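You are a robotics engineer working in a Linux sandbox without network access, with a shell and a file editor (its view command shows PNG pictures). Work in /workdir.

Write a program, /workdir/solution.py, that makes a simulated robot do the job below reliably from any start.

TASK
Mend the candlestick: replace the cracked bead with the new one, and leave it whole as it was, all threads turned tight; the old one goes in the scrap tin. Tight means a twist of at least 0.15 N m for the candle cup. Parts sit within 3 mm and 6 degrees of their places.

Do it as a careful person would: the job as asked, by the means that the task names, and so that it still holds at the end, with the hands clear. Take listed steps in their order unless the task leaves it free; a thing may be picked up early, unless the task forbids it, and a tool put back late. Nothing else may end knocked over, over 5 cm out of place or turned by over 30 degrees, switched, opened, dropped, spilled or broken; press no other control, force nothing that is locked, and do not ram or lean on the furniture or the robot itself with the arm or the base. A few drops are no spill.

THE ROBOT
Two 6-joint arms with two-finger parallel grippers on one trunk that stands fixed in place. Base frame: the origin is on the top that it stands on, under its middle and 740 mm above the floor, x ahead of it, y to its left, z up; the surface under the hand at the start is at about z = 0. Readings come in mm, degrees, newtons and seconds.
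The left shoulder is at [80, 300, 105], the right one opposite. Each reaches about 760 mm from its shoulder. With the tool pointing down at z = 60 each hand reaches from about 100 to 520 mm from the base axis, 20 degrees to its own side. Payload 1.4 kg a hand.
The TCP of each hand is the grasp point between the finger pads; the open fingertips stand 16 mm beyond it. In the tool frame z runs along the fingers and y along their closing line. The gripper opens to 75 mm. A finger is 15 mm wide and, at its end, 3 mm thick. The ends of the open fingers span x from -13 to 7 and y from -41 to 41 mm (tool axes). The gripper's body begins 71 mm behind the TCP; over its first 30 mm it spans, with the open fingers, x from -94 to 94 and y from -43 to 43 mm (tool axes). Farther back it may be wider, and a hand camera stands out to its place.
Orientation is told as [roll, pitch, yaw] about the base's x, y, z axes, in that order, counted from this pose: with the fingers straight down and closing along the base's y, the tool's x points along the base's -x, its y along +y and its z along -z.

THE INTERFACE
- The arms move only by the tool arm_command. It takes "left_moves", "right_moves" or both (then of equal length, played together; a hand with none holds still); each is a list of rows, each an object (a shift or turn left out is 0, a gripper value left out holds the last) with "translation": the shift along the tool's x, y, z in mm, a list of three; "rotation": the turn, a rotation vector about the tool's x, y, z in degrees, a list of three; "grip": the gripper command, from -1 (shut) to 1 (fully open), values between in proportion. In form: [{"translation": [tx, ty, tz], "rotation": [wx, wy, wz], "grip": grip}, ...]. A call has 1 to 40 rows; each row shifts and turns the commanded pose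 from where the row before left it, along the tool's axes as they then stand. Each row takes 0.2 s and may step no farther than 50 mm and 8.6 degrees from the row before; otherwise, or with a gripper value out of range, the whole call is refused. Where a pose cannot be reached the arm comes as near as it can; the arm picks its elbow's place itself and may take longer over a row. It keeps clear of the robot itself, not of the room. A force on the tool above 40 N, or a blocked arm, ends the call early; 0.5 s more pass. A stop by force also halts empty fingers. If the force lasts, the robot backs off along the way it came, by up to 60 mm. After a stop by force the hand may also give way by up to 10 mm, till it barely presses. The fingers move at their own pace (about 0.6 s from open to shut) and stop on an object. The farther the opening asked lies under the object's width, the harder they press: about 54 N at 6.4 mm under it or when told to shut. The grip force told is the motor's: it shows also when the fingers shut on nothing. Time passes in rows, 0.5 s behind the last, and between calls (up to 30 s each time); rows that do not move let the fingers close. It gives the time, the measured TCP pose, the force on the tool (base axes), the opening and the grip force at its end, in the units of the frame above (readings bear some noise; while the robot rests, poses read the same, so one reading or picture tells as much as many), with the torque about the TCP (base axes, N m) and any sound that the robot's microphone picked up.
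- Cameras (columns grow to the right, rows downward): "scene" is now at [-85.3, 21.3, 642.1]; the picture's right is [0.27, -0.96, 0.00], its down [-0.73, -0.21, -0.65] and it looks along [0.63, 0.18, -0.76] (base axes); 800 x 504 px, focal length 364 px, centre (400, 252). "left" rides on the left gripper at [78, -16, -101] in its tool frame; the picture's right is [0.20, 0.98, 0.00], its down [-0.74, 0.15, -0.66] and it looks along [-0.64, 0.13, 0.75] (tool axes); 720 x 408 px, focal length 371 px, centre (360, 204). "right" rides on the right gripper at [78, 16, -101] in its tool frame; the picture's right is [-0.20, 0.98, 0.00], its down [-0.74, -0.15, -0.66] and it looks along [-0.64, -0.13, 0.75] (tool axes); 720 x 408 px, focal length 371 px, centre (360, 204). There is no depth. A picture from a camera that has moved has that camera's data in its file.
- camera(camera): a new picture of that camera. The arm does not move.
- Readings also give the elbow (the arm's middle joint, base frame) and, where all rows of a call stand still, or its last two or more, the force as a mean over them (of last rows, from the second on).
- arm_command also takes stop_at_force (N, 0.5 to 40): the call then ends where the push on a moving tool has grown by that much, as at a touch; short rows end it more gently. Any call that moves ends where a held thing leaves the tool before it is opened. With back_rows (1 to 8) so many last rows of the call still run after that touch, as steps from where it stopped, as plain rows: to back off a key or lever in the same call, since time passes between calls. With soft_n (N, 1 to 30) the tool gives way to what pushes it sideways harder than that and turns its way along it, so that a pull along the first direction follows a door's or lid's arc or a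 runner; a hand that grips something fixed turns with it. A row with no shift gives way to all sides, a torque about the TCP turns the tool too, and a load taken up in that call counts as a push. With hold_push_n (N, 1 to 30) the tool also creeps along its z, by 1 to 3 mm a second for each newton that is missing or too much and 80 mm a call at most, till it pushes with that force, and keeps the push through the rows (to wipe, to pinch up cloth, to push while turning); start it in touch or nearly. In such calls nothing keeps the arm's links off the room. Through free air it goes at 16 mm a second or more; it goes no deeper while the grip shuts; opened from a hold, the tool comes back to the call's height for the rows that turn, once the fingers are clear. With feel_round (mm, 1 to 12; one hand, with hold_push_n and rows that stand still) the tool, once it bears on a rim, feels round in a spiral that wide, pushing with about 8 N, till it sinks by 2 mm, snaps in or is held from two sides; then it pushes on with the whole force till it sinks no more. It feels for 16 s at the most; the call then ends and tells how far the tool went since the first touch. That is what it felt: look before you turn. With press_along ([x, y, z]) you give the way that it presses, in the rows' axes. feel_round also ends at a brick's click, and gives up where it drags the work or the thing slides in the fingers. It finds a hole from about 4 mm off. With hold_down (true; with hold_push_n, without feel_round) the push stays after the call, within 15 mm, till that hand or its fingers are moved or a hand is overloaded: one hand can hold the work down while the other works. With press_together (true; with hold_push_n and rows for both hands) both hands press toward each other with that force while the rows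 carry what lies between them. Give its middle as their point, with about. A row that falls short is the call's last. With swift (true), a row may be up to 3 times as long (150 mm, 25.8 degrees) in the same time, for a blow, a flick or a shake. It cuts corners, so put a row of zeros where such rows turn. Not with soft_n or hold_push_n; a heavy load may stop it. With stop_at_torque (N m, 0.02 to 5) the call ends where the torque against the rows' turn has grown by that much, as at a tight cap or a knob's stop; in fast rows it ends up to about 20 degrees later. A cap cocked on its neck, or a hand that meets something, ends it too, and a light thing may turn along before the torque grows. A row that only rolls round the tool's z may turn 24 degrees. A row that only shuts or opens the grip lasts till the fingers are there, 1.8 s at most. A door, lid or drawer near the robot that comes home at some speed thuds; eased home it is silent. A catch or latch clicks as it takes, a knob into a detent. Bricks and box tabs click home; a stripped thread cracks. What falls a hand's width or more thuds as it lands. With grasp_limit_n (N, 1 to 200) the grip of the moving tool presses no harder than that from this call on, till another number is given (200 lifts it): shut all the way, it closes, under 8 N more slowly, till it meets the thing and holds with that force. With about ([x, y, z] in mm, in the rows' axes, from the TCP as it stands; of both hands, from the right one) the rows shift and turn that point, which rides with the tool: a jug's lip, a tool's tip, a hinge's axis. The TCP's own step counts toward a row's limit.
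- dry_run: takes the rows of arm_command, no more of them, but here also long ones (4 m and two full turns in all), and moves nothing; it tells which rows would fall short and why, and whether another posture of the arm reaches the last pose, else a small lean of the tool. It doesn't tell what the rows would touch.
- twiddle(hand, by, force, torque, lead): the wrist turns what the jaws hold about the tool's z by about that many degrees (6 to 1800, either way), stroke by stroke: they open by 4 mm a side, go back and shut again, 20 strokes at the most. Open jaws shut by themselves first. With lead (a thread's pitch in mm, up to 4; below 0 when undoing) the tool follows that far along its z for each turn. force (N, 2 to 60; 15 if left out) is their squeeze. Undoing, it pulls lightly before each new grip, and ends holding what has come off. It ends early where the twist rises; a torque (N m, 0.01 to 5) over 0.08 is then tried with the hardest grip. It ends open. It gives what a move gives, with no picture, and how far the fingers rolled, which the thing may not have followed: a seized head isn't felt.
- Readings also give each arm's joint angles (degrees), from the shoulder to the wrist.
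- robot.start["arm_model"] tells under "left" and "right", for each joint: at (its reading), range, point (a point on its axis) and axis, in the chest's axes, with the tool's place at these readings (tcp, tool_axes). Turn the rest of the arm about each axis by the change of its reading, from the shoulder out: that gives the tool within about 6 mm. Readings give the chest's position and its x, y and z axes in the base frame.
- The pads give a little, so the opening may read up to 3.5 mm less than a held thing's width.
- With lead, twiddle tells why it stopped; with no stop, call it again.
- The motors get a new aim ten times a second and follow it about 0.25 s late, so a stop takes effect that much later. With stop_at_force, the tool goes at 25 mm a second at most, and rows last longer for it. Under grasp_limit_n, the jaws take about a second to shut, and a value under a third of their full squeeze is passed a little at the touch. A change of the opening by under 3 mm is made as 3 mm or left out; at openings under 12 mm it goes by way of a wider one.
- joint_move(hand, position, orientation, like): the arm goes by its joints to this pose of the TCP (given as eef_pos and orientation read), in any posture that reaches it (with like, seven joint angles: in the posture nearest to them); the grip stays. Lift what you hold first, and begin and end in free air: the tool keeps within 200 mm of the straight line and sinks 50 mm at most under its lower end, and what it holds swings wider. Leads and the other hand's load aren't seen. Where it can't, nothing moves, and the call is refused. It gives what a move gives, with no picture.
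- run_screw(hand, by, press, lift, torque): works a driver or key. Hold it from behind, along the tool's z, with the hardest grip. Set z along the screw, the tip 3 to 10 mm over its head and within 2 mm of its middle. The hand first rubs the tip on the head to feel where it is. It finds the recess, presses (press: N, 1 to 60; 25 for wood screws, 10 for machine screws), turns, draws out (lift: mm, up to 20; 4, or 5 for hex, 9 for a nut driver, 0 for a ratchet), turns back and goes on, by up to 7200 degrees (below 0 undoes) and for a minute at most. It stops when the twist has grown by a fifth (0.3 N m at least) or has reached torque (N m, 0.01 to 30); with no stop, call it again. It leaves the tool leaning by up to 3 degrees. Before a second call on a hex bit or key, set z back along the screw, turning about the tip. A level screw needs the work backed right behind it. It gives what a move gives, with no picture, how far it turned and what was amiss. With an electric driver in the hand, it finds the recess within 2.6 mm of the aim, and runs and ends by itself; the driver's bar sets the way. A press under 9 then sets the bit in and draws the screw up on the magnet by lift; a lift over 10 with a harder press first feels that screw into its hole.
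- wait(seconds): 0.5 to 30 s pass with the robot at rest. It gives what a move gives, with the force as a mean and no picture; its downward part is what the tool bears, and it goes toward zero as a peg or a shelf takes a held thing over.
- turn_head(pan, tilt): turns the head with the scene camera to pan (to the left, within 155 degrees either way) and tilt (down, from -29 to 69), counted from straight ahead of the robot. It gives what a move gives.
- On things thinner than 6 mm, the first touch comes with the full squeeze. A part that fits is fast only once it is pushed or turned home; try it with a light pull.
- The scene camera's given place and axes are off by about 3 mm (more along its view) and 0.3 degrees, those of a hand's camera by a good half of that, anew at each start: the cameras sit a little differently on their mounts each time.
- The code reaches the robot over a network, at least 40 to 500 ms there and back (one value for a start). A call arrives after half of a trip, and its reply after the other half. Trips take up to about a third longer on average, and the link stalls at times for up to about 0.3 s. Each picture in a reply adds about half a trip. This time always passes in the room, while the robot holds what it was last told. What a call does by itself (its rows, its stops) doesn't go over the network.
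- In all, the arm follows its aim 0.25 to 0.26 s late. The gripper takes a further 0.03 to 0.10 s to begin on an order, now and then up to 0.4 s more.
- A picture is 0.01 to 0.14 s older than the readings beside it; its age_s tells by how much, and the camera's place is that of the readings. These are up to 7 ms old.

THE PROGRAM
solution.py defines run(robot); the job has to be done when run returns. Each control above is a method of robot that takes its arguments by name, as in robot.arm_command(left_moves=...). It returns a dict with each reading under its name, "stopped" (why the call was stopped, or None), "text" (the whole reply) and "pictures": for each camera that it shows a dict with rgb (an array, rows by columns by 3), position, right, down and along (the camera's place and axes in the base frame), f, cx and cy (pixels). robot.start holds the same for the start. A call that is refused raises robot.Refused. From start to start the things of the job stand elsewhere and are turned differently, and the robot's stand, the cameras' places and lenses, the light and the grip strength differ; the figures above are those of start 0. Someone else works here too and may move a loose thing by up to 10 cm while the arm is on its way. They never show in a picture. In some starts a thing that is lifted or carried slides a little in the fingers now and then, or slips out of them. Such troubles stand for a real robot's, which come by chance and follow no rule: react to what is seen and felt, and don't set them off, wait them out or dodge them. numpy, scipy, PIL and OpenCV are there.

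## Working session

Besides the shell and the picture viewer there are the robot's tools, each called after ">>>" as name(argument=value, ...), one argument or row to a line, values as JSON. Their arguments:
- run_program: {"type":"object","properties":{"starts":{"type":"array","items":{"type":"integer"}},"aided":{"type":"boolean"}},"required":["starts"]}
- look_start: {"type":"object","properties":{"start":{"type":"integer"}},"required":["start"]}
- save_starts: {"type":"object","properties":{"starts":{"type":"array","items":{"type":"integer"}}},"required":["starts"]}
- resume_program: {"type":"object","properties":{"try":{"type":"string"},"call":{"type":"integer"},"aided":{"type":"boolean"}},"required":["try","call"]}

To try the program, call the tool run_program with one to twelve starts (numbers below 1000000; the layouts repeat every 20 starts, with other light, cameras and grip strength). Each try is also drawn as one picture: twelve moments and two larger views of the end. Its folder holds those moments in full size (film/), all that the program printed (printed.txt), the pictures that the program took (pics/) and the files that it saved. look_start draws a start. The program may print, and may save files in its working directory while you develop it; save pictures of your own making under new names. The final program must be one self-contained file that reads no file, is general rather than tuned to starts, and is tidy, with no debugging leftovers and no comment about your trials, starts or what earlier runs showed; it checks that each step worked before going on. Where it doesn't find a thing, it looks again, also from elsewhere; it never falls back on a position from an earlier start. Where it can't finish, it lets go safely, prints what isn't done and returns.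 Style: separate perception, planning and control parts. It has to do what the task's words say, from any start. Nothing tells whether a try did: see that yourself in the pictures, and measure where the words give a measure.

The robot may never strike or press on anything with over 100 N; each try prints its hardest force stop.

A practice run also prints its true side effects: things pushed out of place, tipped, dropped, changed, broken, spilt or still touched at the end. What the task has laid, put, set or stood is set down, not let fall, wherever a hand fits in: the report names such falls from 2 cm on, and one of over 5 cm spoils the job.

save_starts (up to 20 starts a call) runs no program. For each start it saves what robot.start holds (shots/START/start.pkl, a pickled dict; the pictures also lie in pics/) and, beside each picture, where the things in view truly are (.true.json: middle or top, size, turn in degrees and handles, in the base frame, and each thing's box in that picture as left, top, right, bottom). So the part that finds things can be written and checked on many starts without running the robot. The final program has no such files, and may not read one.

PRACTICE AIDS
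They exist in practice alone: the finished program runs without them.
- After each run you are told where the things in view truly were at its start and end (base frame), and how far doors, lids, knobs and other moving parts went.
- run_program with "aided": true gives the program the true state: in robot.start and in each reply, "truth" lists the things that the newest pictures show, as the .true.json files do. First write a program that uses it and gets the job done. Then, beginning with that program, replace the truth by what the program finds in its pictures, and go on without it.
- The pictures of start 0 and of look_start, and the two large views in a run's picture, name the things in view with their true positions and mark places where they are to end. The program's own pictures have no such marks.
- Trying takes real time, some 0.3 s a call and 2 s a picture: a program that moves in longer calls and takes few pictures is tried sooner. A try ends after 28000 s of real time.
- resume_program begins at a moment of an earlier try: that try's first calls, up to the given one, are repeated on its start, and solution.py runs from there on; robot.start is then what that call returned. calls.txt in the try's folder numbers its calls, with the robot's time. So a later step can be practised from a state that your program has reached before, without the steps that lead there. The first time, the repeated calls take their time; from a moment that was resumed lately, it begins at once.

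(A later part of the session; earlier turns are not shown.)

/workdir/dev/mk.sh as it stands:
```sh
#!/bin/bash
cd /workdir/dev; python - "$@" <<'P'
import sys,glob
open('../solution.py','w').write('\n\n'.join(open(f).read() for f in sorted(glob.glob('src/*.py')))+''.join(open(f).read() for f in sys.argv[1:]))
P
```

```bash
cd /workdir/dev; cat src/80_job.py exp/harness.py; cat lib.py
```

```text
# ======================================================================================
# Control, part 3: the job.
# ======================================================================================


class Mender:
    """Takes the candlestick down to its cracked bead and builds it up again with the new one."""

    SQUEEZE = 30.0                                # N
    JAW_MARGIN = 22.0                             # mm by which the jaws open wider than a part
    CLEAR_OF_ROD = ROD_TOP + 22
    TIGHT = 0.28                                  # N m beyond the twist that is read while turning freely

    def __init__(self, robot):
        self.scout = Scout(robot)
        self.left, self.right = self.scout.arms
        self.layout, self.plan, self.go = self.scout.layout, self.scout.plan, self.scout.go

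    def mend(self):
        self.scout.calibrate()
        self.scout.survey()
        self.unscrew_cup()
        self.park(self.left)
        for part in ABOVE_BEAD[::-1]:
            self.take_from_rod(self.left)
            self.park(self.left)
        self.scout.rest(self.left)
        self.take_from_rod(self.right)
        self.put_in_tin(self.right)
        self.scout.rest(self.right)
        for part in MENDED:
            self.take_from_table(self.left, part)
            self.thread_on(self.left)
        self.tighten_cup()
        self.scout.locate_stick(self.left)
        self.scout.rest(self.left)

    # ---- taking and letting go

    def take_from_rod(self, arm):
        part = self.layout.threaded[-1]
        self.scout.locate_stick(arm)
        place, hold = self.layout.stick + stack_height(self.layout.threaded[:-1]) * UP, upright_grip(part)
        heading = self._heading_at_rod(arm, part, hold, place)
        self._grasp(arm, part, place, hold, heading, (55, 12))
        self.layout.threaded.pop()
        arm.push(carrying(arm.hold, at_height(place, self.CLEAR_OF_ROD), heading), 4)

    def take_from_table(self, arm, part, lean=None):
        self.scout.locate_part(arm, part)
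        place, hold = self.layout.loose[part], upright_grip(part, lean)
        heading = self._heading_on_table(arm, part, hold, place)
        if heading is None and lean is None:
            self.take_from_table(arm, part, lean=20)
            self.park(arm)
            return self.take_from_table(arm, part, part.lean)
        if heading is None:
            raise Trouble(f"the hand has no room at the {part.name}")
        self._grasp(arm, part, place, hold, heading, (30, 45))
        del self.layout.loose[part]
        arm.line(shifted(arm.goal_pose, 30 * UP), 5)

    def park(self, arm):
        part = arm.held
        spot = self.plan[arm].parking_spot(part)
        if spot is None:
            raise Trouble(f"there is no place to put the {part.name}")
        self._set_down(arm, spot, self.plan[arm].bearing(spot))
        self.layout.loose[part] = spot

    def put_in_tin(self, arm):
        self.scout.locate_tin()
        place = self.layout.tin + 5 * UP
        hold = upright_grip(arm.held, 25)
        heading = self._heading_on_table(arm, arm.held, hold, place, ["tin"])
        if heading is None:
            raise Trouble("the hand has no room at the scrap tin")
        pose = carrying(hold, place, heading)
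        self.go(arm, shifted(pose, 50 * UP))
        arm.line(shifted(pose, 8 * UP))
        arm.push(pose, 1.5)
        self._let_go(arm, 0, 55, margin=12)

    def thread_on(self, arm):
        part = arm.held
        self.scout.locate_stick(arm)
        stick = self.layout.stick
        seat = stick + stack_height(self.layout.threaded) * UP
        heading = self._heading_at_rod(arm, part, arm.hold, seat)
        self.go(arm, carrying(arm.hold, at_height(stick, self.CLEAR_OF_ROD), heading))
        self._check_hold(arm)
        on_tip = carrying(arm.hold, stick + ROD_TOP * UP, heading)
        arm.line(shifted(on_tip, 9 * UP), 4)
        arm.line(shifted(on_tip, 3 * UP), 2)
        self._feel_for_hole(arm, on_tip)
        seated = carrying(arm.hold, seat + (THREAD_TURNS * THREAD_PITCH if part is CUP else 0) * UP, heading)
        arm.push(shifted(seated, -2 * UP), 4)
        if arm.pose[2, 3] > seated[2, 3] + 3:
            raise Trouble(f"the {part.name} did not go down the rod")
        self.layout.threaded.append(part)
        self._let_go(arm, 55, 12)

    def _feel_for_hole(self, arm, on_tip):
        """Rubs the held part lightly to and fro over the rod's tip until it sinks on to the rod."""
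        arm.follow([on_tip] * 2, press=[2, 4])
        angle, offset = heading_of(arm.pose[:3, 3] - on_tip[:3, 3]), np.zeros(3)
        for count, turn in enumerate([180, 160, 140, 170, 120] * 4):
            if arm.pose[2, 3] < on_tip[2, 3] - 3.2:
                return
            angle += turn
            end = shifted(on_tip, (4 + count / 10) * ahead(angle))
            arm.push(shifted(end, offset), 2.5, press=4)
            offset += 0.3 * at_height(end[:3, 3] - arm.pose[:3, 3], 0)
        raise Trouble(f"the {arm.held.name} did not find the rod")

    def _heading_at_rod(self, arm, part, hold, seat):
        def poses_for(heading):
            seated = carrying(hold, seat, heading)
            return [seated, backed_off(seated, 55, 12), carrying(hold, at_height(seat, self.CLEAR_OF_ROD), heading)]
        heading = self.plan[arm].best_heading(seat, poses_for, 2 * part.radius + self.JAW_MARGIN, ["stack"])
        if heading is None:
            raise Trouble("the hand has no room at the candlestick")
        return heading

    def _heading_on_table(self, arm, part, hold, place, without=()):
        def poses_for(heading):
            return [carrying(hold, place, heading), backed_off(carrying(hold, place, heading), 30, 45)]
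        opening = 2 * part.radius + self.JAW_MARGIN
        return self.plan[arm].best_heading(place, poses_for, opening, ["table", part, *without])

    def _grasp(self, arm, part, place, hold, heading, stand_off):
        pose = carrying(hold, place, heading)
        self.go(arm, backed_off(pose, *stand_off), min(2 * part.radius + self.JAW_MARGIN, arm.FULL_OPENING))
        fit_outline(part.profile, make_pose(place), [self.scout.edges(arm.look())], (2, 2, 2))
        arm.line(backed_off(pose, stand_off[0] / 5, stand_off[1] / 5))
        arm.line(pose, 3)
        arm.settle(1.2)
        self._close_on(arm, part, make_pose(place, rot(2, heading)))

    def _close_on(self, arm, part, part_pose):
        hold = inverse(arm.pose) @ part_pose
        arm.set_jaws(0, self.SQUEEZE)
        if abs(arm.opening - 2 * part.radius + 1) > 4:
            raise Trouble(f"the jaws missed the {part.name}")
        hold[1, 3] -= apply(hold, part.grip_height * UP)[1]
        arm.held, arm.hold = part, hold
        self._check_hold(arm)

    def _check_hold(self, arm):
        return fit_outline(arm.held.profile, arm.pose @ arm.hold, [Edges(arm.look())], (0, 1.5, 8), tilt=16)

    def _set_down(self, arm, place, heading):
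        self.go(arm, carrying(arm.hold, place + 30 * UP, heading))
        self._check_hold(arm)
        arm.line(carrying(arm.hold, place + 6 * UP, heading), 6)
        arm.push(carrying(arm.hold, place - 3 * UP, heading), 1.5)
        self._let_go(arm, 30, 45)

    def _let_go(self, arm, back, up, margin=JAW_MARGIN):
        arm.set_jaws(arm.opening + margin)
        arm.held = None
        arm.line(backed_off(arm.goal_pose, back, up), 8)

    # ---- the cup's thread

    def unscrew_cup(self):
        arm, stick = self.left, self.layout.stick
        self._hold_foot(14)
        first, last = self._reach_for_cup(0, 0)
        turned = 0
        while True:
            arm.set_jaws(0, self.SQUEEZE)
            if abs(arm.opening - 2 * CUP.radius + 1) > 4:
                raise Trouble("the jaws missed the candle cup")
            turned += last - first
            rise = min(turned / 360, THREAD_TURNS) * THREAD_PITCH
            arm.follow(blend(arm.goal_pose, cup_grip(stick, last, rise), 10, 7))
            if turned > THREAD_TURNS * 360 + 60:
                break
            arm.set_jaws(50)
            arm.move(blend(arm.goal_pose, cup_grip(stick, first, rise), 10, 7.5))
        cup = make_pose(stick + (stack_height(AS_FOUND[:-1]) + rise) * UP, rot(2, last))
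        self._close_on(arm, CUP, cup)
        self.layout.threaded.pop()
        arm.push(carrying(arm.hold, at_height(stick, self.CLEAR_OF_ROD), last), 2)
        self._release_foot()

    def tighten_cup(self):
        arm = self.left
        self.scout.locate_stick(arm)
        stick = self.layout.stick
        self._hold_foot(20)
        first, last = self._reach_for_cup(1, THREAD_TURNS * THREAD_PITCH)
        heading, turned, free, twist = last, 0, [], 0
        arm.set_jaws(0, 200)
        while turned < (THREAD_TURNS + 2) * 360 and twist < self.TIGHT:
            rise = max(THREAD_TURNS - turned / 360, 0) * THREAD_PITCH
            step = 20 if twist < 0.08 else 4
            if heading - step < first:
                arm.follow([arm.goal_pose] * 2)
                arm.set_jaws(50)
                arm.move(blend(arm.goal_pose, cup_grip(stick, last, rise), 10, 7.5))
                arm.set_jaws(0, 200)
                heading = last
            heading, turned = heading - step, turned + step
            arm.push(cup_grip(stick, heading, rise), 10, press=4 if twist < 0.08 else 10)
            free.append(arm.twist)
            twist = arm.twist - np.median(free)
            print(turned, round(arm.twist, 2), end="; ")
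        arm.follow([arm.goal_pose] * 2)
        self._let_go(arm, 55, 12)
        self._release_foot()

    def _reach_for_cup(self, end, rise):
        """Brings the open jaws round the cup at one end of the stroke, and gives the stroke."""
        stroke = self.plan[self.left].stroke()
        if stroke is None:
            raise Trouble("the hand has no room to turn the candle cup")
        pose = cup_grip(self.layout.stick, stroke[end], rise)
        self.go(self.left, backed_off(pose, 45, 20), 55)
        self.left.line(pose, 6)
        return stroke

    def _hold_foot(self, force):
        arm, stick = self.right, self.layout.stick
        heading = self.plan[arm].best_heading(
            stick, lambda h: [foot_press(stick, h, 24, 40), foot_press(stick, h, 75, 80)], 0, ["stack"],
            offsets=range(-20, 61, 10), usual=30)
        if heading is None:
            raise Trouble("the right hand has no room at the foot")
        self.scout.rest(self.left)
        self.go(arm, foot_press(stick, heading, 75, 80), 0)
        arm.line(foot_press(stick, heading, 32, 42))
        arm.line(foot_press(stick, heading, 24, 28), 4)
        arm.settle(1.2)
        arm.push(foot_press(stick, heading), 3)
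        arm.follow([arm.goal_pose] * 6, press=np.linspace(0, force, 6))

    def _release_foot(self):
        arm = self.right
        arm.follow([arm.goal_pose] * 4, press=[10, 6, 3, 0])
        arm.push(backed_off(arm.goal_pose, 5, 15), 5)
        arm.line(backed_off(arm.goal_pose, 50, 50))
        self.scout.rest(arm)


def run(robot):
    Mender(robot).mend()


# ---- development harness
import pickle, time, sys, traceback, functools
np.set_printoptions(suppress=True, linewidth=220, precision=1)
REC = {'fits': [], 'events': []}
class Spy:
    def __init__(s, robot): s.r = robot; s.start = robot.start; s.Refused = robot.Refused; s.n = 0; s.pics = 0; s.truth = {}; s.t = 0; s.last = []
    def __getattr__(s, name):
        def call(**kw):
            r = getattr(s.r, name)(**kw); s.n += 1; s.t = r.get('time', s.t)
            if r.get('stopped') or r.get('sound'): print('   !!', s.n, s.t, r.get('stopped'), r.get('sound'))
            if name == 'camera':
                s.pics += 1; s.last = r.get('truth') or []
                for p in r['pictures'].values(): p['n'] = s.pics; p['truth'] = s.last
            return r
        return call
_vi = View.__init__
def _view_init(s, picture, pose=None): _vi(s, picture, pose); s.n = picture.get('n'); s.truth = picture.get('truth', [])
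View.__init__ = _view_init
_fit = fit_outline
def fit_outline(profile, pose, edges, reach, tilt=0.0, **kw):
    P, sc = _fit(profile, pose, edges, reach, tilt, **kw); who = sys._getframe(1).f_code.co_name
    if 'finest' not in kw:
        mid = apply(P, [0, 0, (85 if profile[0, 0] > 40 else profile[-1, 1] / 2)])
        ts = [t for e in edges for t in e.view.truth if 'centre' in t and (profile[0, 0] > 40) == ('foot' in t['name'])]
        t = min(ts, key=lambda t: np.linalg.norm(mid - t['centre'])) if ts else None
        d = inverse(pose) @ P
        print(f"   fit {who} #{[e.view.n for e in edges]} {sc:.2f} at {P[:3,3]} d {d[:3,3]} tilt {to_rotvec(d[:3,:3])[1]:.1f}", t and f"| {t['name']} err {mid - t['centre']} t{t.get('tilt')} y{t.get('yaw')}")
        REC['fits'].append(dict(who=who, profile=profile, guess=pose, pose=P, score=sc, truth=t, reach=reach, tilt=tilt,
            views=[(e.view.n, e.view.pose, e.view.focal, e.view.centre, np.packbits(e.hidden), e.view.truth) for e in edges]))
    return P, sc
def _trace(cls, names):
    for n in names:
        def wrap(f, n=n):
            @functools.wraps(f)
            def g(s, *a, **k):
                print(f"[{SPY.n} {SPY.t:.0f}s] {n}", *[getattr(x, 'name', None) or getattr(x, 'side', '') for x in a], flush=True); n0 = SPY.n
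                r = f(s, *a, **k)
                if n == '_feel_for_hole': print('   passes', SPY.n - n0 - 1, (a[0].pose - a[1])[:3, 3])
                if n == 'calibrate': c = s.calibration; print('  ', c.errors, c.leaflet[:3, 3], [(c.mounts[x.side] - x.model.told_mount)[:3, 3] for x in s.arms])
                return r
            return g
        if hasattr(cls, n): setattr(cls, n, wrap(getattr(cls, n)))
_trace(Mender, [n for n in vars(Mender) if callable(getattr(Mender, n)) and n[0] != '_'] + ['_feel_for_hole', '_hold_foot'])
_trace(Scout, ['calibrate', 'survey', '_search_stick', '_search_new_bead'])
_run = run
def run(robot):
    global SPY; SPY = Spy(robot)
    try: _run(SPY)
    except Exception: print(traceback.format_exc()[-900:])
    print('END', SPY.n, SPY.t, SPY.pics); pickle.dump(REC, open('log.pkl', 'wb'))
import glob,os
_d=os.path.dirname(os.path.abspath(__file__))
exec(compile(''.join(open(f).read() for f in sorted(glob.glob(_d+'/src/*.py'))),'solution_src','exec'))
import pickle,time,sys
np.set_printoptions(suppress=True,linewidth=200,precision=2)
```

```bash
cd /workdir/dev; ./mk.sh exp/harness.py; tail -30 ../runs/025_start17/printed.txt; ls ../runs | tail -3; ls ../runs/025_start17
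```

```text
   fit _grasp #[90] 0.70 at [415.  369.8  -3.8] d [ 0.2 -1.1 -0.6] tilt 0.0 | jasper bead err [-14.   -4.2  -3.8] t0 y-1.0
   fit _check_hold #[91] 0.45 at [415.9 370.6  -2.7] d [ 1.   0.7 -2.1] tilt -6.0 | jasper bead err [-13.7  -2.5  -2.7] t2 y-1.0
[377 820s] thread_on left
   fit locate_stick #[92, 93] 0.46 at [269.9  66.    0.2] d [0.  0.  0.2] tilt 0.0 | candlestick foot err [-10.1  -3.    0.2] t0 y-61.0
   fit _check_hold #[94] 0.71 at [269.8  67.2 191.8] d [-1.7  0.5 -1.5] tilt 11.3 | jasper bead err [-8.9 -2.2 -0.4] t3 y15.0
[385 834s] _feel_for_hole left 
   passes 1 [  0.2  -0.4 -11.2]
[390 844s] take_from_table left drip pan
   fit locate_part #[95, 96] 0.74 at [324.8 414.3  -1.9] d [ 2.5  3.  -1.9] tilt 0.0 | drip pan err [-14.2  -3.7  -2.1] t0 y9.0
   fit _grasp #[97] 0.71 at [326.8 414.3  -2.6] d [ 2.   0.  -0.8] tilt 0.0 | drip pan err [-12.2  -3.7  -2.9] t0 y9.0
   fit _check_hold #[98] 0.52 at [324.2 414.7  -5.1] d [-1.   1.2 -2.8] tilt 9.3 | drip pan err [-14.7  -2.1  -5.5] t0 y9.0
[401 866s] thread_on left
   fit locate_stick #[99, 100] 0.43 at [269.8  66.2   0.5] d [-0.2  0.2  0.5] tilt 0.0 | candlestick foot err [-10.2  -2.8   0.5] t0 y-61.0
   fit _check_hold #[101] 0.48 at [269.7  68.8 189. ] d [-1.   1.  -3.4] tilt 10.0 | drip pan err [-8.5 -3.1 -4.4] t1 y-47.0
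[411 885s] _feel_for_hole left 
   passes 1 [ 0.5 -1.2 -8.5]
[416 894s] take_from_table left candle cup
   fit locate_part #[102, 103] 0.51 at [346.  316.5  -2.3] d [ 1.4  1.6 -2.3] tilt 0.0 | candle cup err [-14.   -3.5  -2.6] t0 y87.0
   fit _grasp #[104] 0.51 at [345.4 316.2  -1.8] d [-0.6 -0.2  0.5] tilt 0.0 | candle cup err [-14.6  -3.8  -2.1] t0 y87.0
   fit _check_hold #[105] 0.50 at [343.5 317.2  -3.4] d [-1.9  0.2  0.3] tilt 6.0 | candle cup err [-14.5  -2.7  -3.7] t0 y87.0
[429 915s] thread_on left
   fit locate_stick #[106, 107] 0.43 at [269.8  66.   -0.8] d [ 0.  -0.2 -0.8] tilt 0.0 | candlestick foot err [-10.2  -3.   -0.8] t0 y-61.0
   fit _check_hold #[108] 0.42 at [269.8  68.6 192.6] d [-0.4  0.8  1.3] tilt 1.3 | candle cup err [-8.9 -1.9 -0.7] t2 y36.0
[439 933s] _feel_for_hole left 
   passes 13 [ 3.  -2.8 -6. ]
[456 960s] tighten_cup
   fit locate_stick #[109, 110] 0.33 at [269.9  66.   -0.6] d [ 0.2  0.  -0.6] tilt 0.0 | candlestick foot err [-10.1  -3.   -0.6] t0 y-61.0
[460 966s] _hold_foot 
20 0.01; 40 0.04; 60 0.07; 80 0.09; 100 0.09; 120 0.06; 140 0.06; 160 0.05; 180 0.06; 200 0.01; 220 0.0; 240 0.06; 260 0.02; 280 0.02; 300 0.09; 320 0.06; 340 0.05; 360 0.07; 380 0.02; 400 0.04; 420 0.09; 440 0.07; 460 0.04; 480 0.07; 500 0.02; 520 0.06; 540 0.04; 560 0.02; 580 -0.01; 600 0.07; 620 0.06; 640 0.04; 660 0.03; 680 0.0; 700 0.08; 720 0.05; 740 0.04; 760 0.06; 780 0.07; 800 0.07; 820 0.0; 840 0.05; 860 0.02; 880 0.03; 900 0.09; 920 0.01; 940 0.05; 960 -0.03; 980 0.04; 1000 0.04; 1020 0.07; 1040 0.05; 1060 0.03; 1080 0.06; 1100 0.09; 1120 0.11; 1140 0.01; 1160 0.05; 1180 0.06; 1200 0.09; 1220 0.08; 1240 0.01; 1260 0.02; 1280 0.05; 1300 0.08; 1320 0.02; 1340 0.04; 1360 0.07; 1380 0.06; 1400 0.02; 1420 0.09; 1440 0.1; 1460 0.18; 1464 0.1; 1484 0.1; 1504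 0.19; 1508 0.12; 1528 0.37;    fit locate_stick #[111, 112] 0.33 at [269.9  67.   -0.3] d [ 0.   0.9 -0.3] tilt 0.0 | candlestick foot err [-11.1  -3.   -0.3] t0 y-61.0
END 623 1295.3 112
023_start17
024_start17
025_start17
calls.txt
film
film.png
log.pkl
pics
printed.txt
solution.py
```

>>> run_program(
  starts=[0,1,2,3],
  aided=true,
)

```text
start 0: the program ran to its end; ended at 1156 s after 620 calls; force stops 0; side effects: none; picture: runs/026_start0/film.png
truly, at the start (base frame, mm): candlestick foot middle [310.0, 150.0, 85.0], turned -117.0 degrees; new bead middle [328.0, 350.0, 22.0], turned -95.0 degrees; silver collar middle [310.0, 150.0, 70.0], turned -117.0 degrees; silver baluster middle [310.0, 150.0, 96.0], turned -117.0 degrees; silver collar middle [310.0, 150.0, 122.0], turned -117.0 degrees; drip pan middle [310.0, 150.0, 155.0], turned -117.0 degrees; candle cup middle [310.0, 150.0, 180.0], turned -117.0 degrees; cracked bead middle [310.0, 150.0, 50.0], turned -117.0 degrees; stick tin top [304.0, -136.0, 4.0], turned -80.0 degrees; black bead pad middle [328.0, 350.0, 4.0], turned -95.0 degrees; scrap tin middle [304.0, -136.0, 14.0], turned -80.0 degrees; candlestick leaflet middle [611.0, 62.0, 133.0], turned -85.0 degrees
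truly, at the end (base frame, mm): candlestick foot middle [311.0, 153.0, 85.0], turned -115.0 degrees; new bead middle [311.0, 153.0, 50.0], turned -122.0 degrees; silver collar middle [311.0, 153.0, 70.0], turned -102.0 degrees; silver baluster middle [311.0, 153.0, 96.0], turned -115.0 degrees; silver collar middle [311.0, 153.0, 122.0], turned -115.0 degrees; jasper bead middle [311.0, 153.0, 138.0], turned -130.0 degrees; drip pan middle [311.0, 153.0, 155.0], turned -116.0 degrees; candle cup middle [311.0, 153.0, 180.0], turned -59.0 degrees; cracked bead middle [299.0, -144.0, 18.0], turned -141.0 degrees; stick tin top [304.0, -136.0, 4.0], turned -80.0 degrees; black bead pad middle [328.0, 350.0, 4.0], turned -95.0 degrees; scrap tin middle [304.0, -136.0, 14.0], turned -80.0 degrees
t _grasp #[97] 0.73 at [286.  485.9  -1.2] d [ 0.5  0.6 -1. ] tilt 0.0 | drip pan err [-4.   0.9 -1.4] t0 y-45.0
   fit _check_hold #[98] 0.66 at [284.  486.2   0.1] d [0.1 0.8 0.7] tilt -0.7 | drip pan err [-5.1 -0.9 -0.1] t0 y-44.0
[414 794s] thread_on left
   fit locate_stick #[99, 100] 0.43 at [304.5 154.1   0.6] d [ 0.2 -0.3  0.6] tilt 0.0 | candlestick foot err [-5.5  3.1  0.6] t0 y-116.0
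   fit _check_hold #[101] 0.30 at [302.8 155.6 186.2] d [-1.1 -0.8 -3.7] tilt 10.0 | drip pan err [-4.2 -0.  -6.2] t1 y-115.0
[424 811s] _feel_for_hole left 
   passes 0 [-2.3  1.7 -3.4]
[428 817s] take_from_table left candle cup
   fit locate_part #[102, 103] 0.56 at [396.4 271.9  -1.7] d [ 2.7  1.1 -1.7] tilt 0.0 | candle cup err [-6.6  0.9 -2. ] t0 y10.0
   fit _grasp #[104] 0.52 at [396.9 272.   -1.8] d [ 0.5  0.1 -0.1] tilt 0.0 | candle cup err [-6.1  1.  -2.1] t0 y10.0
   fit _check_hold #[105] 0.48 at [396.8 273.3  -1.9] d [0.  0.5 0.5] tilt 0.0 | candle cup err [-6.2  2.2 -2.1] t1 y10.0
[441 840s] thread_on left
   fit locate_stick #[106, 107] 0.39 at [304.8 154.2  -0.5] d [ 0.3  0.2 -0.5] tilt 0.0 | candlestick foot err [-5.2  3.2 -0.5] t0 y-116.0
   fit _check_hold #[108] 0.51 at [303.5 154.1 190.6] d [-0.  -0.2  0.2] tilt 0.0 | candle cup err [-4.3  1.  -1.7] t1 y-16.0
[451 855s] _feel_for_hole left 
   passes 1 [ 1.8 -1.5 -6.5]
[456 862s] tighten_cup
   fit locate_stick #[109, 110] 0.32 at [305.1 154.1   0. ] d [ 0.3 -0.2  0. ] tilt 0.0 | candlestick foot err [-4.9  3.1  0. ] t0 y-116.0
[460 867s] _hold_foot 
20 0.05; 40 0.02; 60 0.06; 80 0.07; 100 0.07; 120 0.02; 140 0.02; 160 0.09; 180 0.05; 200 0.01; 220 0.11; 240 0.06; 260 0.02; 280 0.07; 300 0.05; 320 0.03; 340 0.09; 360 0.08; 380 0.03; 400 0.04; 420 0.04; 440 0.08; 460 0.09; 480 0.06; 500 0.05; 520 0.03; 540 0.06; 560 0.05; 580 0.05; 600 0.05; 620 0.05; 640 0.08; 660 -0.01; 680 0.03; 700 0.06; 720 0.01; 740 0.01; 760 0.08; 780 0.08; 800 0.07; 820 0.02; 840 0.05; 860 0.08; 880 0.03; 900 0.06; 920 -0.01; 940 0.1; 960 0.07; 980 0.06; 1000 0.06; 1020 0.03; 1040 0.12; 1060 0.06; 1080 0.08; 1100 0.07; 1120 0.05; 1140 0.04; 1160 0.06; 1180 0.04; 1200 0.03; 1220 0.07; 1240 0.09; 1260 0.03; 1280 0.07; 1300 0.07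; 1320 0.05; 1340 0.09; 1360 0.1; 1380 0.05; 1400 0.03; 1420 0.07; 1440 0.12; 1460 0.19; 1464 0.17; 1468 0.13; 1488 0.24; 1492 0.14; 1496 0.38;    fit locate_stick #[111, 112] 0.32 at [306.6 155.1  -0.5] d [ 1.4  1.1 -0.5] tilt 0.0 | candlestick foot err [-4.4  2.1 -0.5] t0 y-115.0
END 620 1155.7 112

start 1: the program ran to its end; ended at 916 s after 452 calls; force stops 0; side effects: stick foot is still touched; picture: runs/026_start1/film.png
truly, at the start (base frame, mm): candlestick foot middle [226.0, -52.0, 85.0], turned -103.0 degrees; new bead middle [277.0, 211.0, 22.0], turned -92.0 degrees; silver collar middle [226.0, -52.0, 70.0], turned -103.0 degrees; silver baluster middle [226.0, -52.0, 96.0], turned -103.0 degrees; silver collar middle [226.0, -52.0, 122.0], turned -103.0 degrees; drip pan middle [226.0, -52.0, 155.0], turned -103.0 degrees; candle cup middle [226.0, -52.0, 180.0], turned -103.0 degrees; cracked bead middle [226.0, -52.0, 50.0], turned -103.0 degrees; stick tin top [285.0, -207.0, 4.0], turned -70.0 degrees; scrap tin middle [285.0, -207.0, 14.0], turned -70.0 degrees; black bead pad middle [277.0, 211.0, 4.0], turned -92.0 degrees; candlestick leaflet middle [518.0, -7.0, 133.0], turned -80.0 degrees
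truly, at the end (base frame, mm): candlestick foot middle [224.0, -56.0, 85.0], turned -104.0 degrees; new bead middle [225.0, -56.0, 50.0], turned -109.0 degrees; silver collar middle [225.0, -57.0, 70.0], turned -109.0 degrees; silver baluster middle [225.0, -57.0, 96.0], turned -107.0 degrees; silver collar middle [225.0, -57.0, 122.0], turned -105.0 degrees; jasper bead middle [225.0, -57.0, 138.0], turned -105.0 degrees; drip pan middle [225.0, -57.0, 155.0], turned -104.0 degrees; candle cup middle [224.0, -56.0, 184.0], turned 8.0 degrees; cracked bead middle [275.0, -210.0, 18.0], turned -130.0 degrees; stick tin top [285.0, -207.0, 4.0], turned -70.0 degrees; scrap tin middle [285.0, -207.0, 14.0], turned -70.0 degrees; candlestick leaflet middle [518.0, -7.0, 133.0], turned -80.0 degrees; black bead pad middle [276.0, 211.0, 4.0], turned -92.0 degrees
an err [-2.4 -0.1 -2.9] t0 y-34.0
   fit _grasp #[99] 0.72 at [346.5 315.2  -3.3] d [ 1.9  0.2 -0.6] tilt 0.0 | drip pan err [-0.5  0.2 -3.5] t0 y-34.0
   fit _check_hold #[100] 0.66 at [344.5 313.9  -2.1] d [ 0.1 -0.2  0.8] tilt -0.7 | drip pan err [-2.6 -0.1 -2.4] t0 y-35.0
[402 826s] thread_on left
   fit locate_stick #[101, 102] 0.45 at [221.6 -56.    0.8] d [ 0.2 -1.6  0.8] tilt 0.0 | candlestick foot err [-2.4 -0.   0.8] t0 y-104.0
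   fit _check_hold #[103] 0.48 at [220.5 -55.6 187.7] d [-0.8  0.8 -2.9] tilt 9.3 | drip pan err [-1.1  1.3 -3.6] t1 y-104.0
[412 844s] _feel_for_hole left 
   passes 1 [  1.4   1.4 -15.1]
[417 852s] take_from_table left candle cup
   fit locate_part #[104, 105] 0.56 at [294.   95.5  -1.7] d [ 0.  -1.1 -1.7] tilt 0.0 | candle cup err [-4.   0.5 -2. ] t0 y31.0
   fit _grasp #[106] 0.62 at [292.8  96.9  -0.2] d [-1.1  1.4  1.5] tilt 0.0 | candle cup err [-5.2  1.9 -0.5] t0 y31.0
   fit _check_hold #[107] 0.41 at [292.8  96.2  -1.9] d [-1.7  0.7  0.2] tilt 6.0 | candle cup err [-2.7  1.  -2.3] t2 y31.0
[428 869s] thread_on left
   fit locate_stick #[108, 109] 0.43 at [222.1 -56.2   0.2] d [ 0.5 -0.2  0.2] tilt 0.0 | candlestick foot err [-2.9 -0.2  0.2] t0 y-104.0
   fit _check_hold #[110] 0.42 at [222.4 -53.1 189.5] d [-2.3  1.3 -0.2] tilt 7.3 | candle cup err [-0.6  1.5 -1. ] t3 y7.0
[438 885s] _feel_for_hole left 
   passes 0 [-2.5  2.6 -5.2]
[442 891s] tighten_cup
   fit locate_stick #[111, 112] 0.35 at [222.2 -56.    0.2] d [0.2 0.2 0.2] tilt 0.0 | candlestick foot err [-2.8 -0.   0.2] t0 y-104.0
[446 897s] _hold_foot 
eback (most recent call last):
  File "solution.py", line 1519, in run
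    try: _run(SPY)
         ~~~~^^^^^
  File "solution.py", line 1469, in run
    Mender(robot).mend()
    ~~~~~~~~~~~~~~~~~~^^
  File "solution.py", line 1508, in g
    r = f(s, *a, **k)
  File "solution.py", line 1255, in mend
    self.tighten_cup()
    ~~~~~~~~~~~~~~~~^^
  File "solution.py", line 1508, in g
    r = f(s, *a, **k)
  File "solution.py", line 1414, in tighten_cup
    first, last = self._reach_for_cup(1, THREAD_TURNS * THREAD_PITCH)
                  ~~~~~~~~~~~~~~~~~~~^^^^^^^^^^^^^^^^^^^^^^^^^^^^^^^^
  File "solution.py", line 1441, in _reach_for_cup
    self.go(self.left, backed_off(pose, 45, 20), 55)
    ~~~~~~~^^^^^^^^^^^^^^^^^^^^^^^^^^^^^^^^^^^^^^^^^
  File "solution.py", line 1131, in go
    raise Trouble(f"the {arm.side} hand has no clear way")
<run_path>.Trouble: the left hand has no clear way

END 452 915.9 112

start 2: the program ran to its end; ended at 106 s after 56 calls; force stops 0; side effects: none; picture: runs/026_start2/film.png
truly, at the start (base frame, mm): candlestick foot middle [193.0, 152.0, 85.0], turned -61.0 degrees; new bead middle [256.0, 341.0, 22.0], turned -85.0 degrees; silver collar middle [193.0, 152.0, 70.0], turned -61.0 degrees; silver baluster middle [193.0, 152.0, 96.0], turned -61.0 degrees; silver collar middle [193.0, 152.0, 122.0], turned -61.0 degrees; drip pan middle [193.0, 152.0, 155.0], turned -61.0 degrees; candle cup middle [193.0, 152.0, 180.0], turned -61.0 degrees; cracked bead middle [193.0, 152.0, 50.0], turned -61.0 degrees; stick tin top [332.0, -65.0, 4.0], turned -66.0 degrees; black bead pad middle [256.0, 341.0, 4.0], turned -85.0 degrees; candlestick leaflet middle [553.0, 174.0, 133.0], turned -98.0 degrees; scrap tin middle [332.0, -65.0, 14.0], turned -66.0 degrees
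truly, at the end (base frame, mm): candlestick foot middle [193.0, 152.0, 85.0], turned -61.0 degrees; new bead middle [256.0, 341.0, 22.0], turned -85.0 degrees; silver collar middle [193.0, 152.0, 70.0], turned -61.0 degrees; silver baluster middle [193.0, 152.0, 96.0], turned -61.0 degrees; silver collar middle [193.0, 152.0, 122.0], turned -61.0 degrees; jasper bead middle [193.0, 152.0, 138.0], turned -61.0 degrees; drip pan middle [193.0, 152.0, 155.0], turned -61.0 degrees; candle cup middle [193.0, 152.0, 180.0], turned -61.0 degrees; cracked bead middle [193.0, 152.0, 50.0], turned -61.0 degrees; stick tin top [332.0, -65.0, 4.0], turned -66.0 degrees; black bead pad middle [256.0, 341.0, 4.0], turned -85.0 degrees; scrap tin middle [332.0, -65.0, 14.0], turned -66.0 degrees
[0 0s] mend
[0 0s] calibrate
   {'left': array([-0.2,  0.5,  0.9,  1.3, -0.2,  2.8, -5.2, -0.6,  1.2,  0.5, -0.2, -0.1, -0. ,  0. , -0.2]), 'right': array([ 0.5,  0.5,  0.2,  0.7,  1.2,  2.9, -7.7, -3.5,  1.2,  0.2,  0. , -0.3,  0.2,  0.2,  0.1])} [526.  178.6 135.5] [array([ 0.3, -1.6,  0.4]), array([-0.9, -2.9,  2.1])]
[48 76s] survey
[48 76s] _search_stick
[50 76s] _search_new_bead
   fit locate_stick #[25, 26] 0.31 at [178.  150.3  -1.3] d [-1.   1.3 -1.3] tilt 0.0 | candlestick foot err [-15.   -1.7  -1.3] t0 y-61.0
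[56 104s] unscrew_cup
[56 104s] _hold_foot 
most recent call last):
  File "solution.py", line 1519, in run
    try: _run(SPY)
         ~~~~^^^^^
  File "solution.py", line 1469, in run
    Mender(robot).mend()
    ~~~~~~~~~~~~~~~~~~^^
  File "solution.py", line 1508, in g
    r = f(s, *a, **k)
  File "solution.py", line 1243, in mend
    self.unscrew_cup()
    ~~~~~~~~~~~~~~~~^^
  File "solution.py", line 1508, in g
    r = f(s, *a, **k)
  File "solution.py", line 1389, in unscrew_cup
    self._hold_foot(14)
    ~~~~~~~~~~~~~~~^^^^
  File "solution.py", line 1508, in g
    r = f(s, *a, **k)
  File "solution.py", line 1452, in _hold_foot
    self.scout.rest(self.left)
    ~~~~~~~~~~~~~~~^^^^^^^^^^^
  File "solution.py", line 1138, in rest
    self.go(arm, pose)
    ~~~~~~~^^^^^^^^^^^
  File "solution.py", line 1131, in go
    raise Trouble(f"the {arm.side} hand has no clear way")
<run_path>.Trouble: the left hand has no clear way

END 56 104.4 27

start 3: the program ran to its end; ended at 110 s after 56 calls; force stops 0; side effects: none; picture: runs/026_start3/film.png
truly, at the start (base frame, mm): candlestick foot middle [127.0, 107.0, 85.0], turned -104.0 degrees; silver collar middle [127.0, 107.0, 70.0], turned -104.0 degrees; silver baluster middle [127.0, 107.0, 96.0], turned -104.0 degrees; silver collar middle [127.0, 107.0, 122.0], turned -104.0 degrees; drip pan middle [127.0, 107.0, 155.0], turned -104.0 degrees; candle cup middle [127.0, 107.0, 180.0], turned -104.0 degrees; cracked bead middle [127.0, 107.0, 50.0], turned -104.0 degrees; stick tin top [204.0, -48.0, 4.0], turned -117.0 degrees; candlestick leaflet middle [470.0, 174.0, 133.0], turned -104.0 degrees; black bead pad middle [199.0, 367.0, 4.0], turned -92.0 degrees; scrap tin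 middle [204.0, -48.0, 14.0], turned -117.0 degrees
truly, at the end (base frame, mm): candlestick foot middle [127.0, 107.0, 85.0], turned -104.0 degrees; new bead middle [199.0, 367.0, 22.0], turned -92.0 degrees; silver collar middle [127.0, 107.0, 70.0], turned -104.0 degrees; silver baluster middle [127.0, 107.0, 96.0], turned -104.0 degrees; silver collar middle [127.0, 107.0, 122.0], turned -104.0 degrees; jasper bead middle [127.0, 107.0, 138.0], turned -104.0 degrees; drip pan middle [127.0, 107.0, 155.0], turned -104.0 degrees; candle cup middle [127.0, 107.0, 180.0], turned -104.0 degrees; cracked bead middle [127.0, 107.0, 50.0], turned -104.0 degrees; stick tin top [204.0, -48.0, 4.0], turned -117.0 degrees; black bead pad middle [199.0, 367.0, 4.0], turned -92.0 degrees; scrap tin middle [204.0, -48.0, 14.0], turned -117.0 degrees
[0 0s] mend
[0 0s] calibrate
   {'left': array([-0. , -0.1,  0.1, -1. ,  1. , -1.1, -9.2, -3.9, -1.7,  0.2, -0.8, -0.8,  0.1, -0. , -0.1]), 'right': array([-0.2, -0.1,  0. ,  1.4, -1.3, -1.9,  2.4, -0.8, -3.4, -0.1, -0.8, -0.4,  0. , -0. ,  0. ])} [453.4 181.4 144.4] [array([-2.5,  0.5, -0.3]), array([-1. , -0.1, -2.6])]
[48 78s] survey
[48 78s] _search_stick
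[50 78s] _search_new_bead
   fit locate_stick #[25, 26] 0.37 at [121.8 106.   -2.2] d [-0.2 -1.  -2.2] tilt 0.0 | candlestick foot err [-5.2 -1.  -2.2] t0 y-104.0
[56 108s] unscrew_cup
[56 108s] _hold_foot 
most recent call last):
  File "solution.py", line 1519, in run
    try: _run(SPY)
         ~~~~^^^^^
  File "solution.py", line 1469, in run
    Mender(robot).mend()
    ~~~~~~~~~~~~~~~~~~^^
  File "solution.py", line 1508, in g
    r = f(s, *a, **k)
  File "solution.py", line 1243, in mend
    self.unscrew_cup()
    ~~~~~~~~~~~~~~~~^^
  File "solution.py", line 1508, in g
    r = f(s, *a, **k)
  File "solution.py", line 1389, in unscrew_cup
    self._hold_foot(14)
    ~~~~~~~~~~~~~~~^^^^
  File "solution.py", line 1508, in g
    r = f(s, *a, **k)
  File "solution.py", line 1452, in _hold_foot
    self.scout.rest(self.left)
    ~~~~~~~~~~~~~~~^^^^^^^^^^^
  File "solution.py", line 1138, in rest
    self.go(arm, pose)
    ~~~~~~~^^^^^^^^^^^
  File "solution.py", line 1131, in go
    raise Trouble(f"the {arm.side} hand has no clear way")
<run_path>.Trouble: the left hand has no clear way

END 56 107.8 27
```

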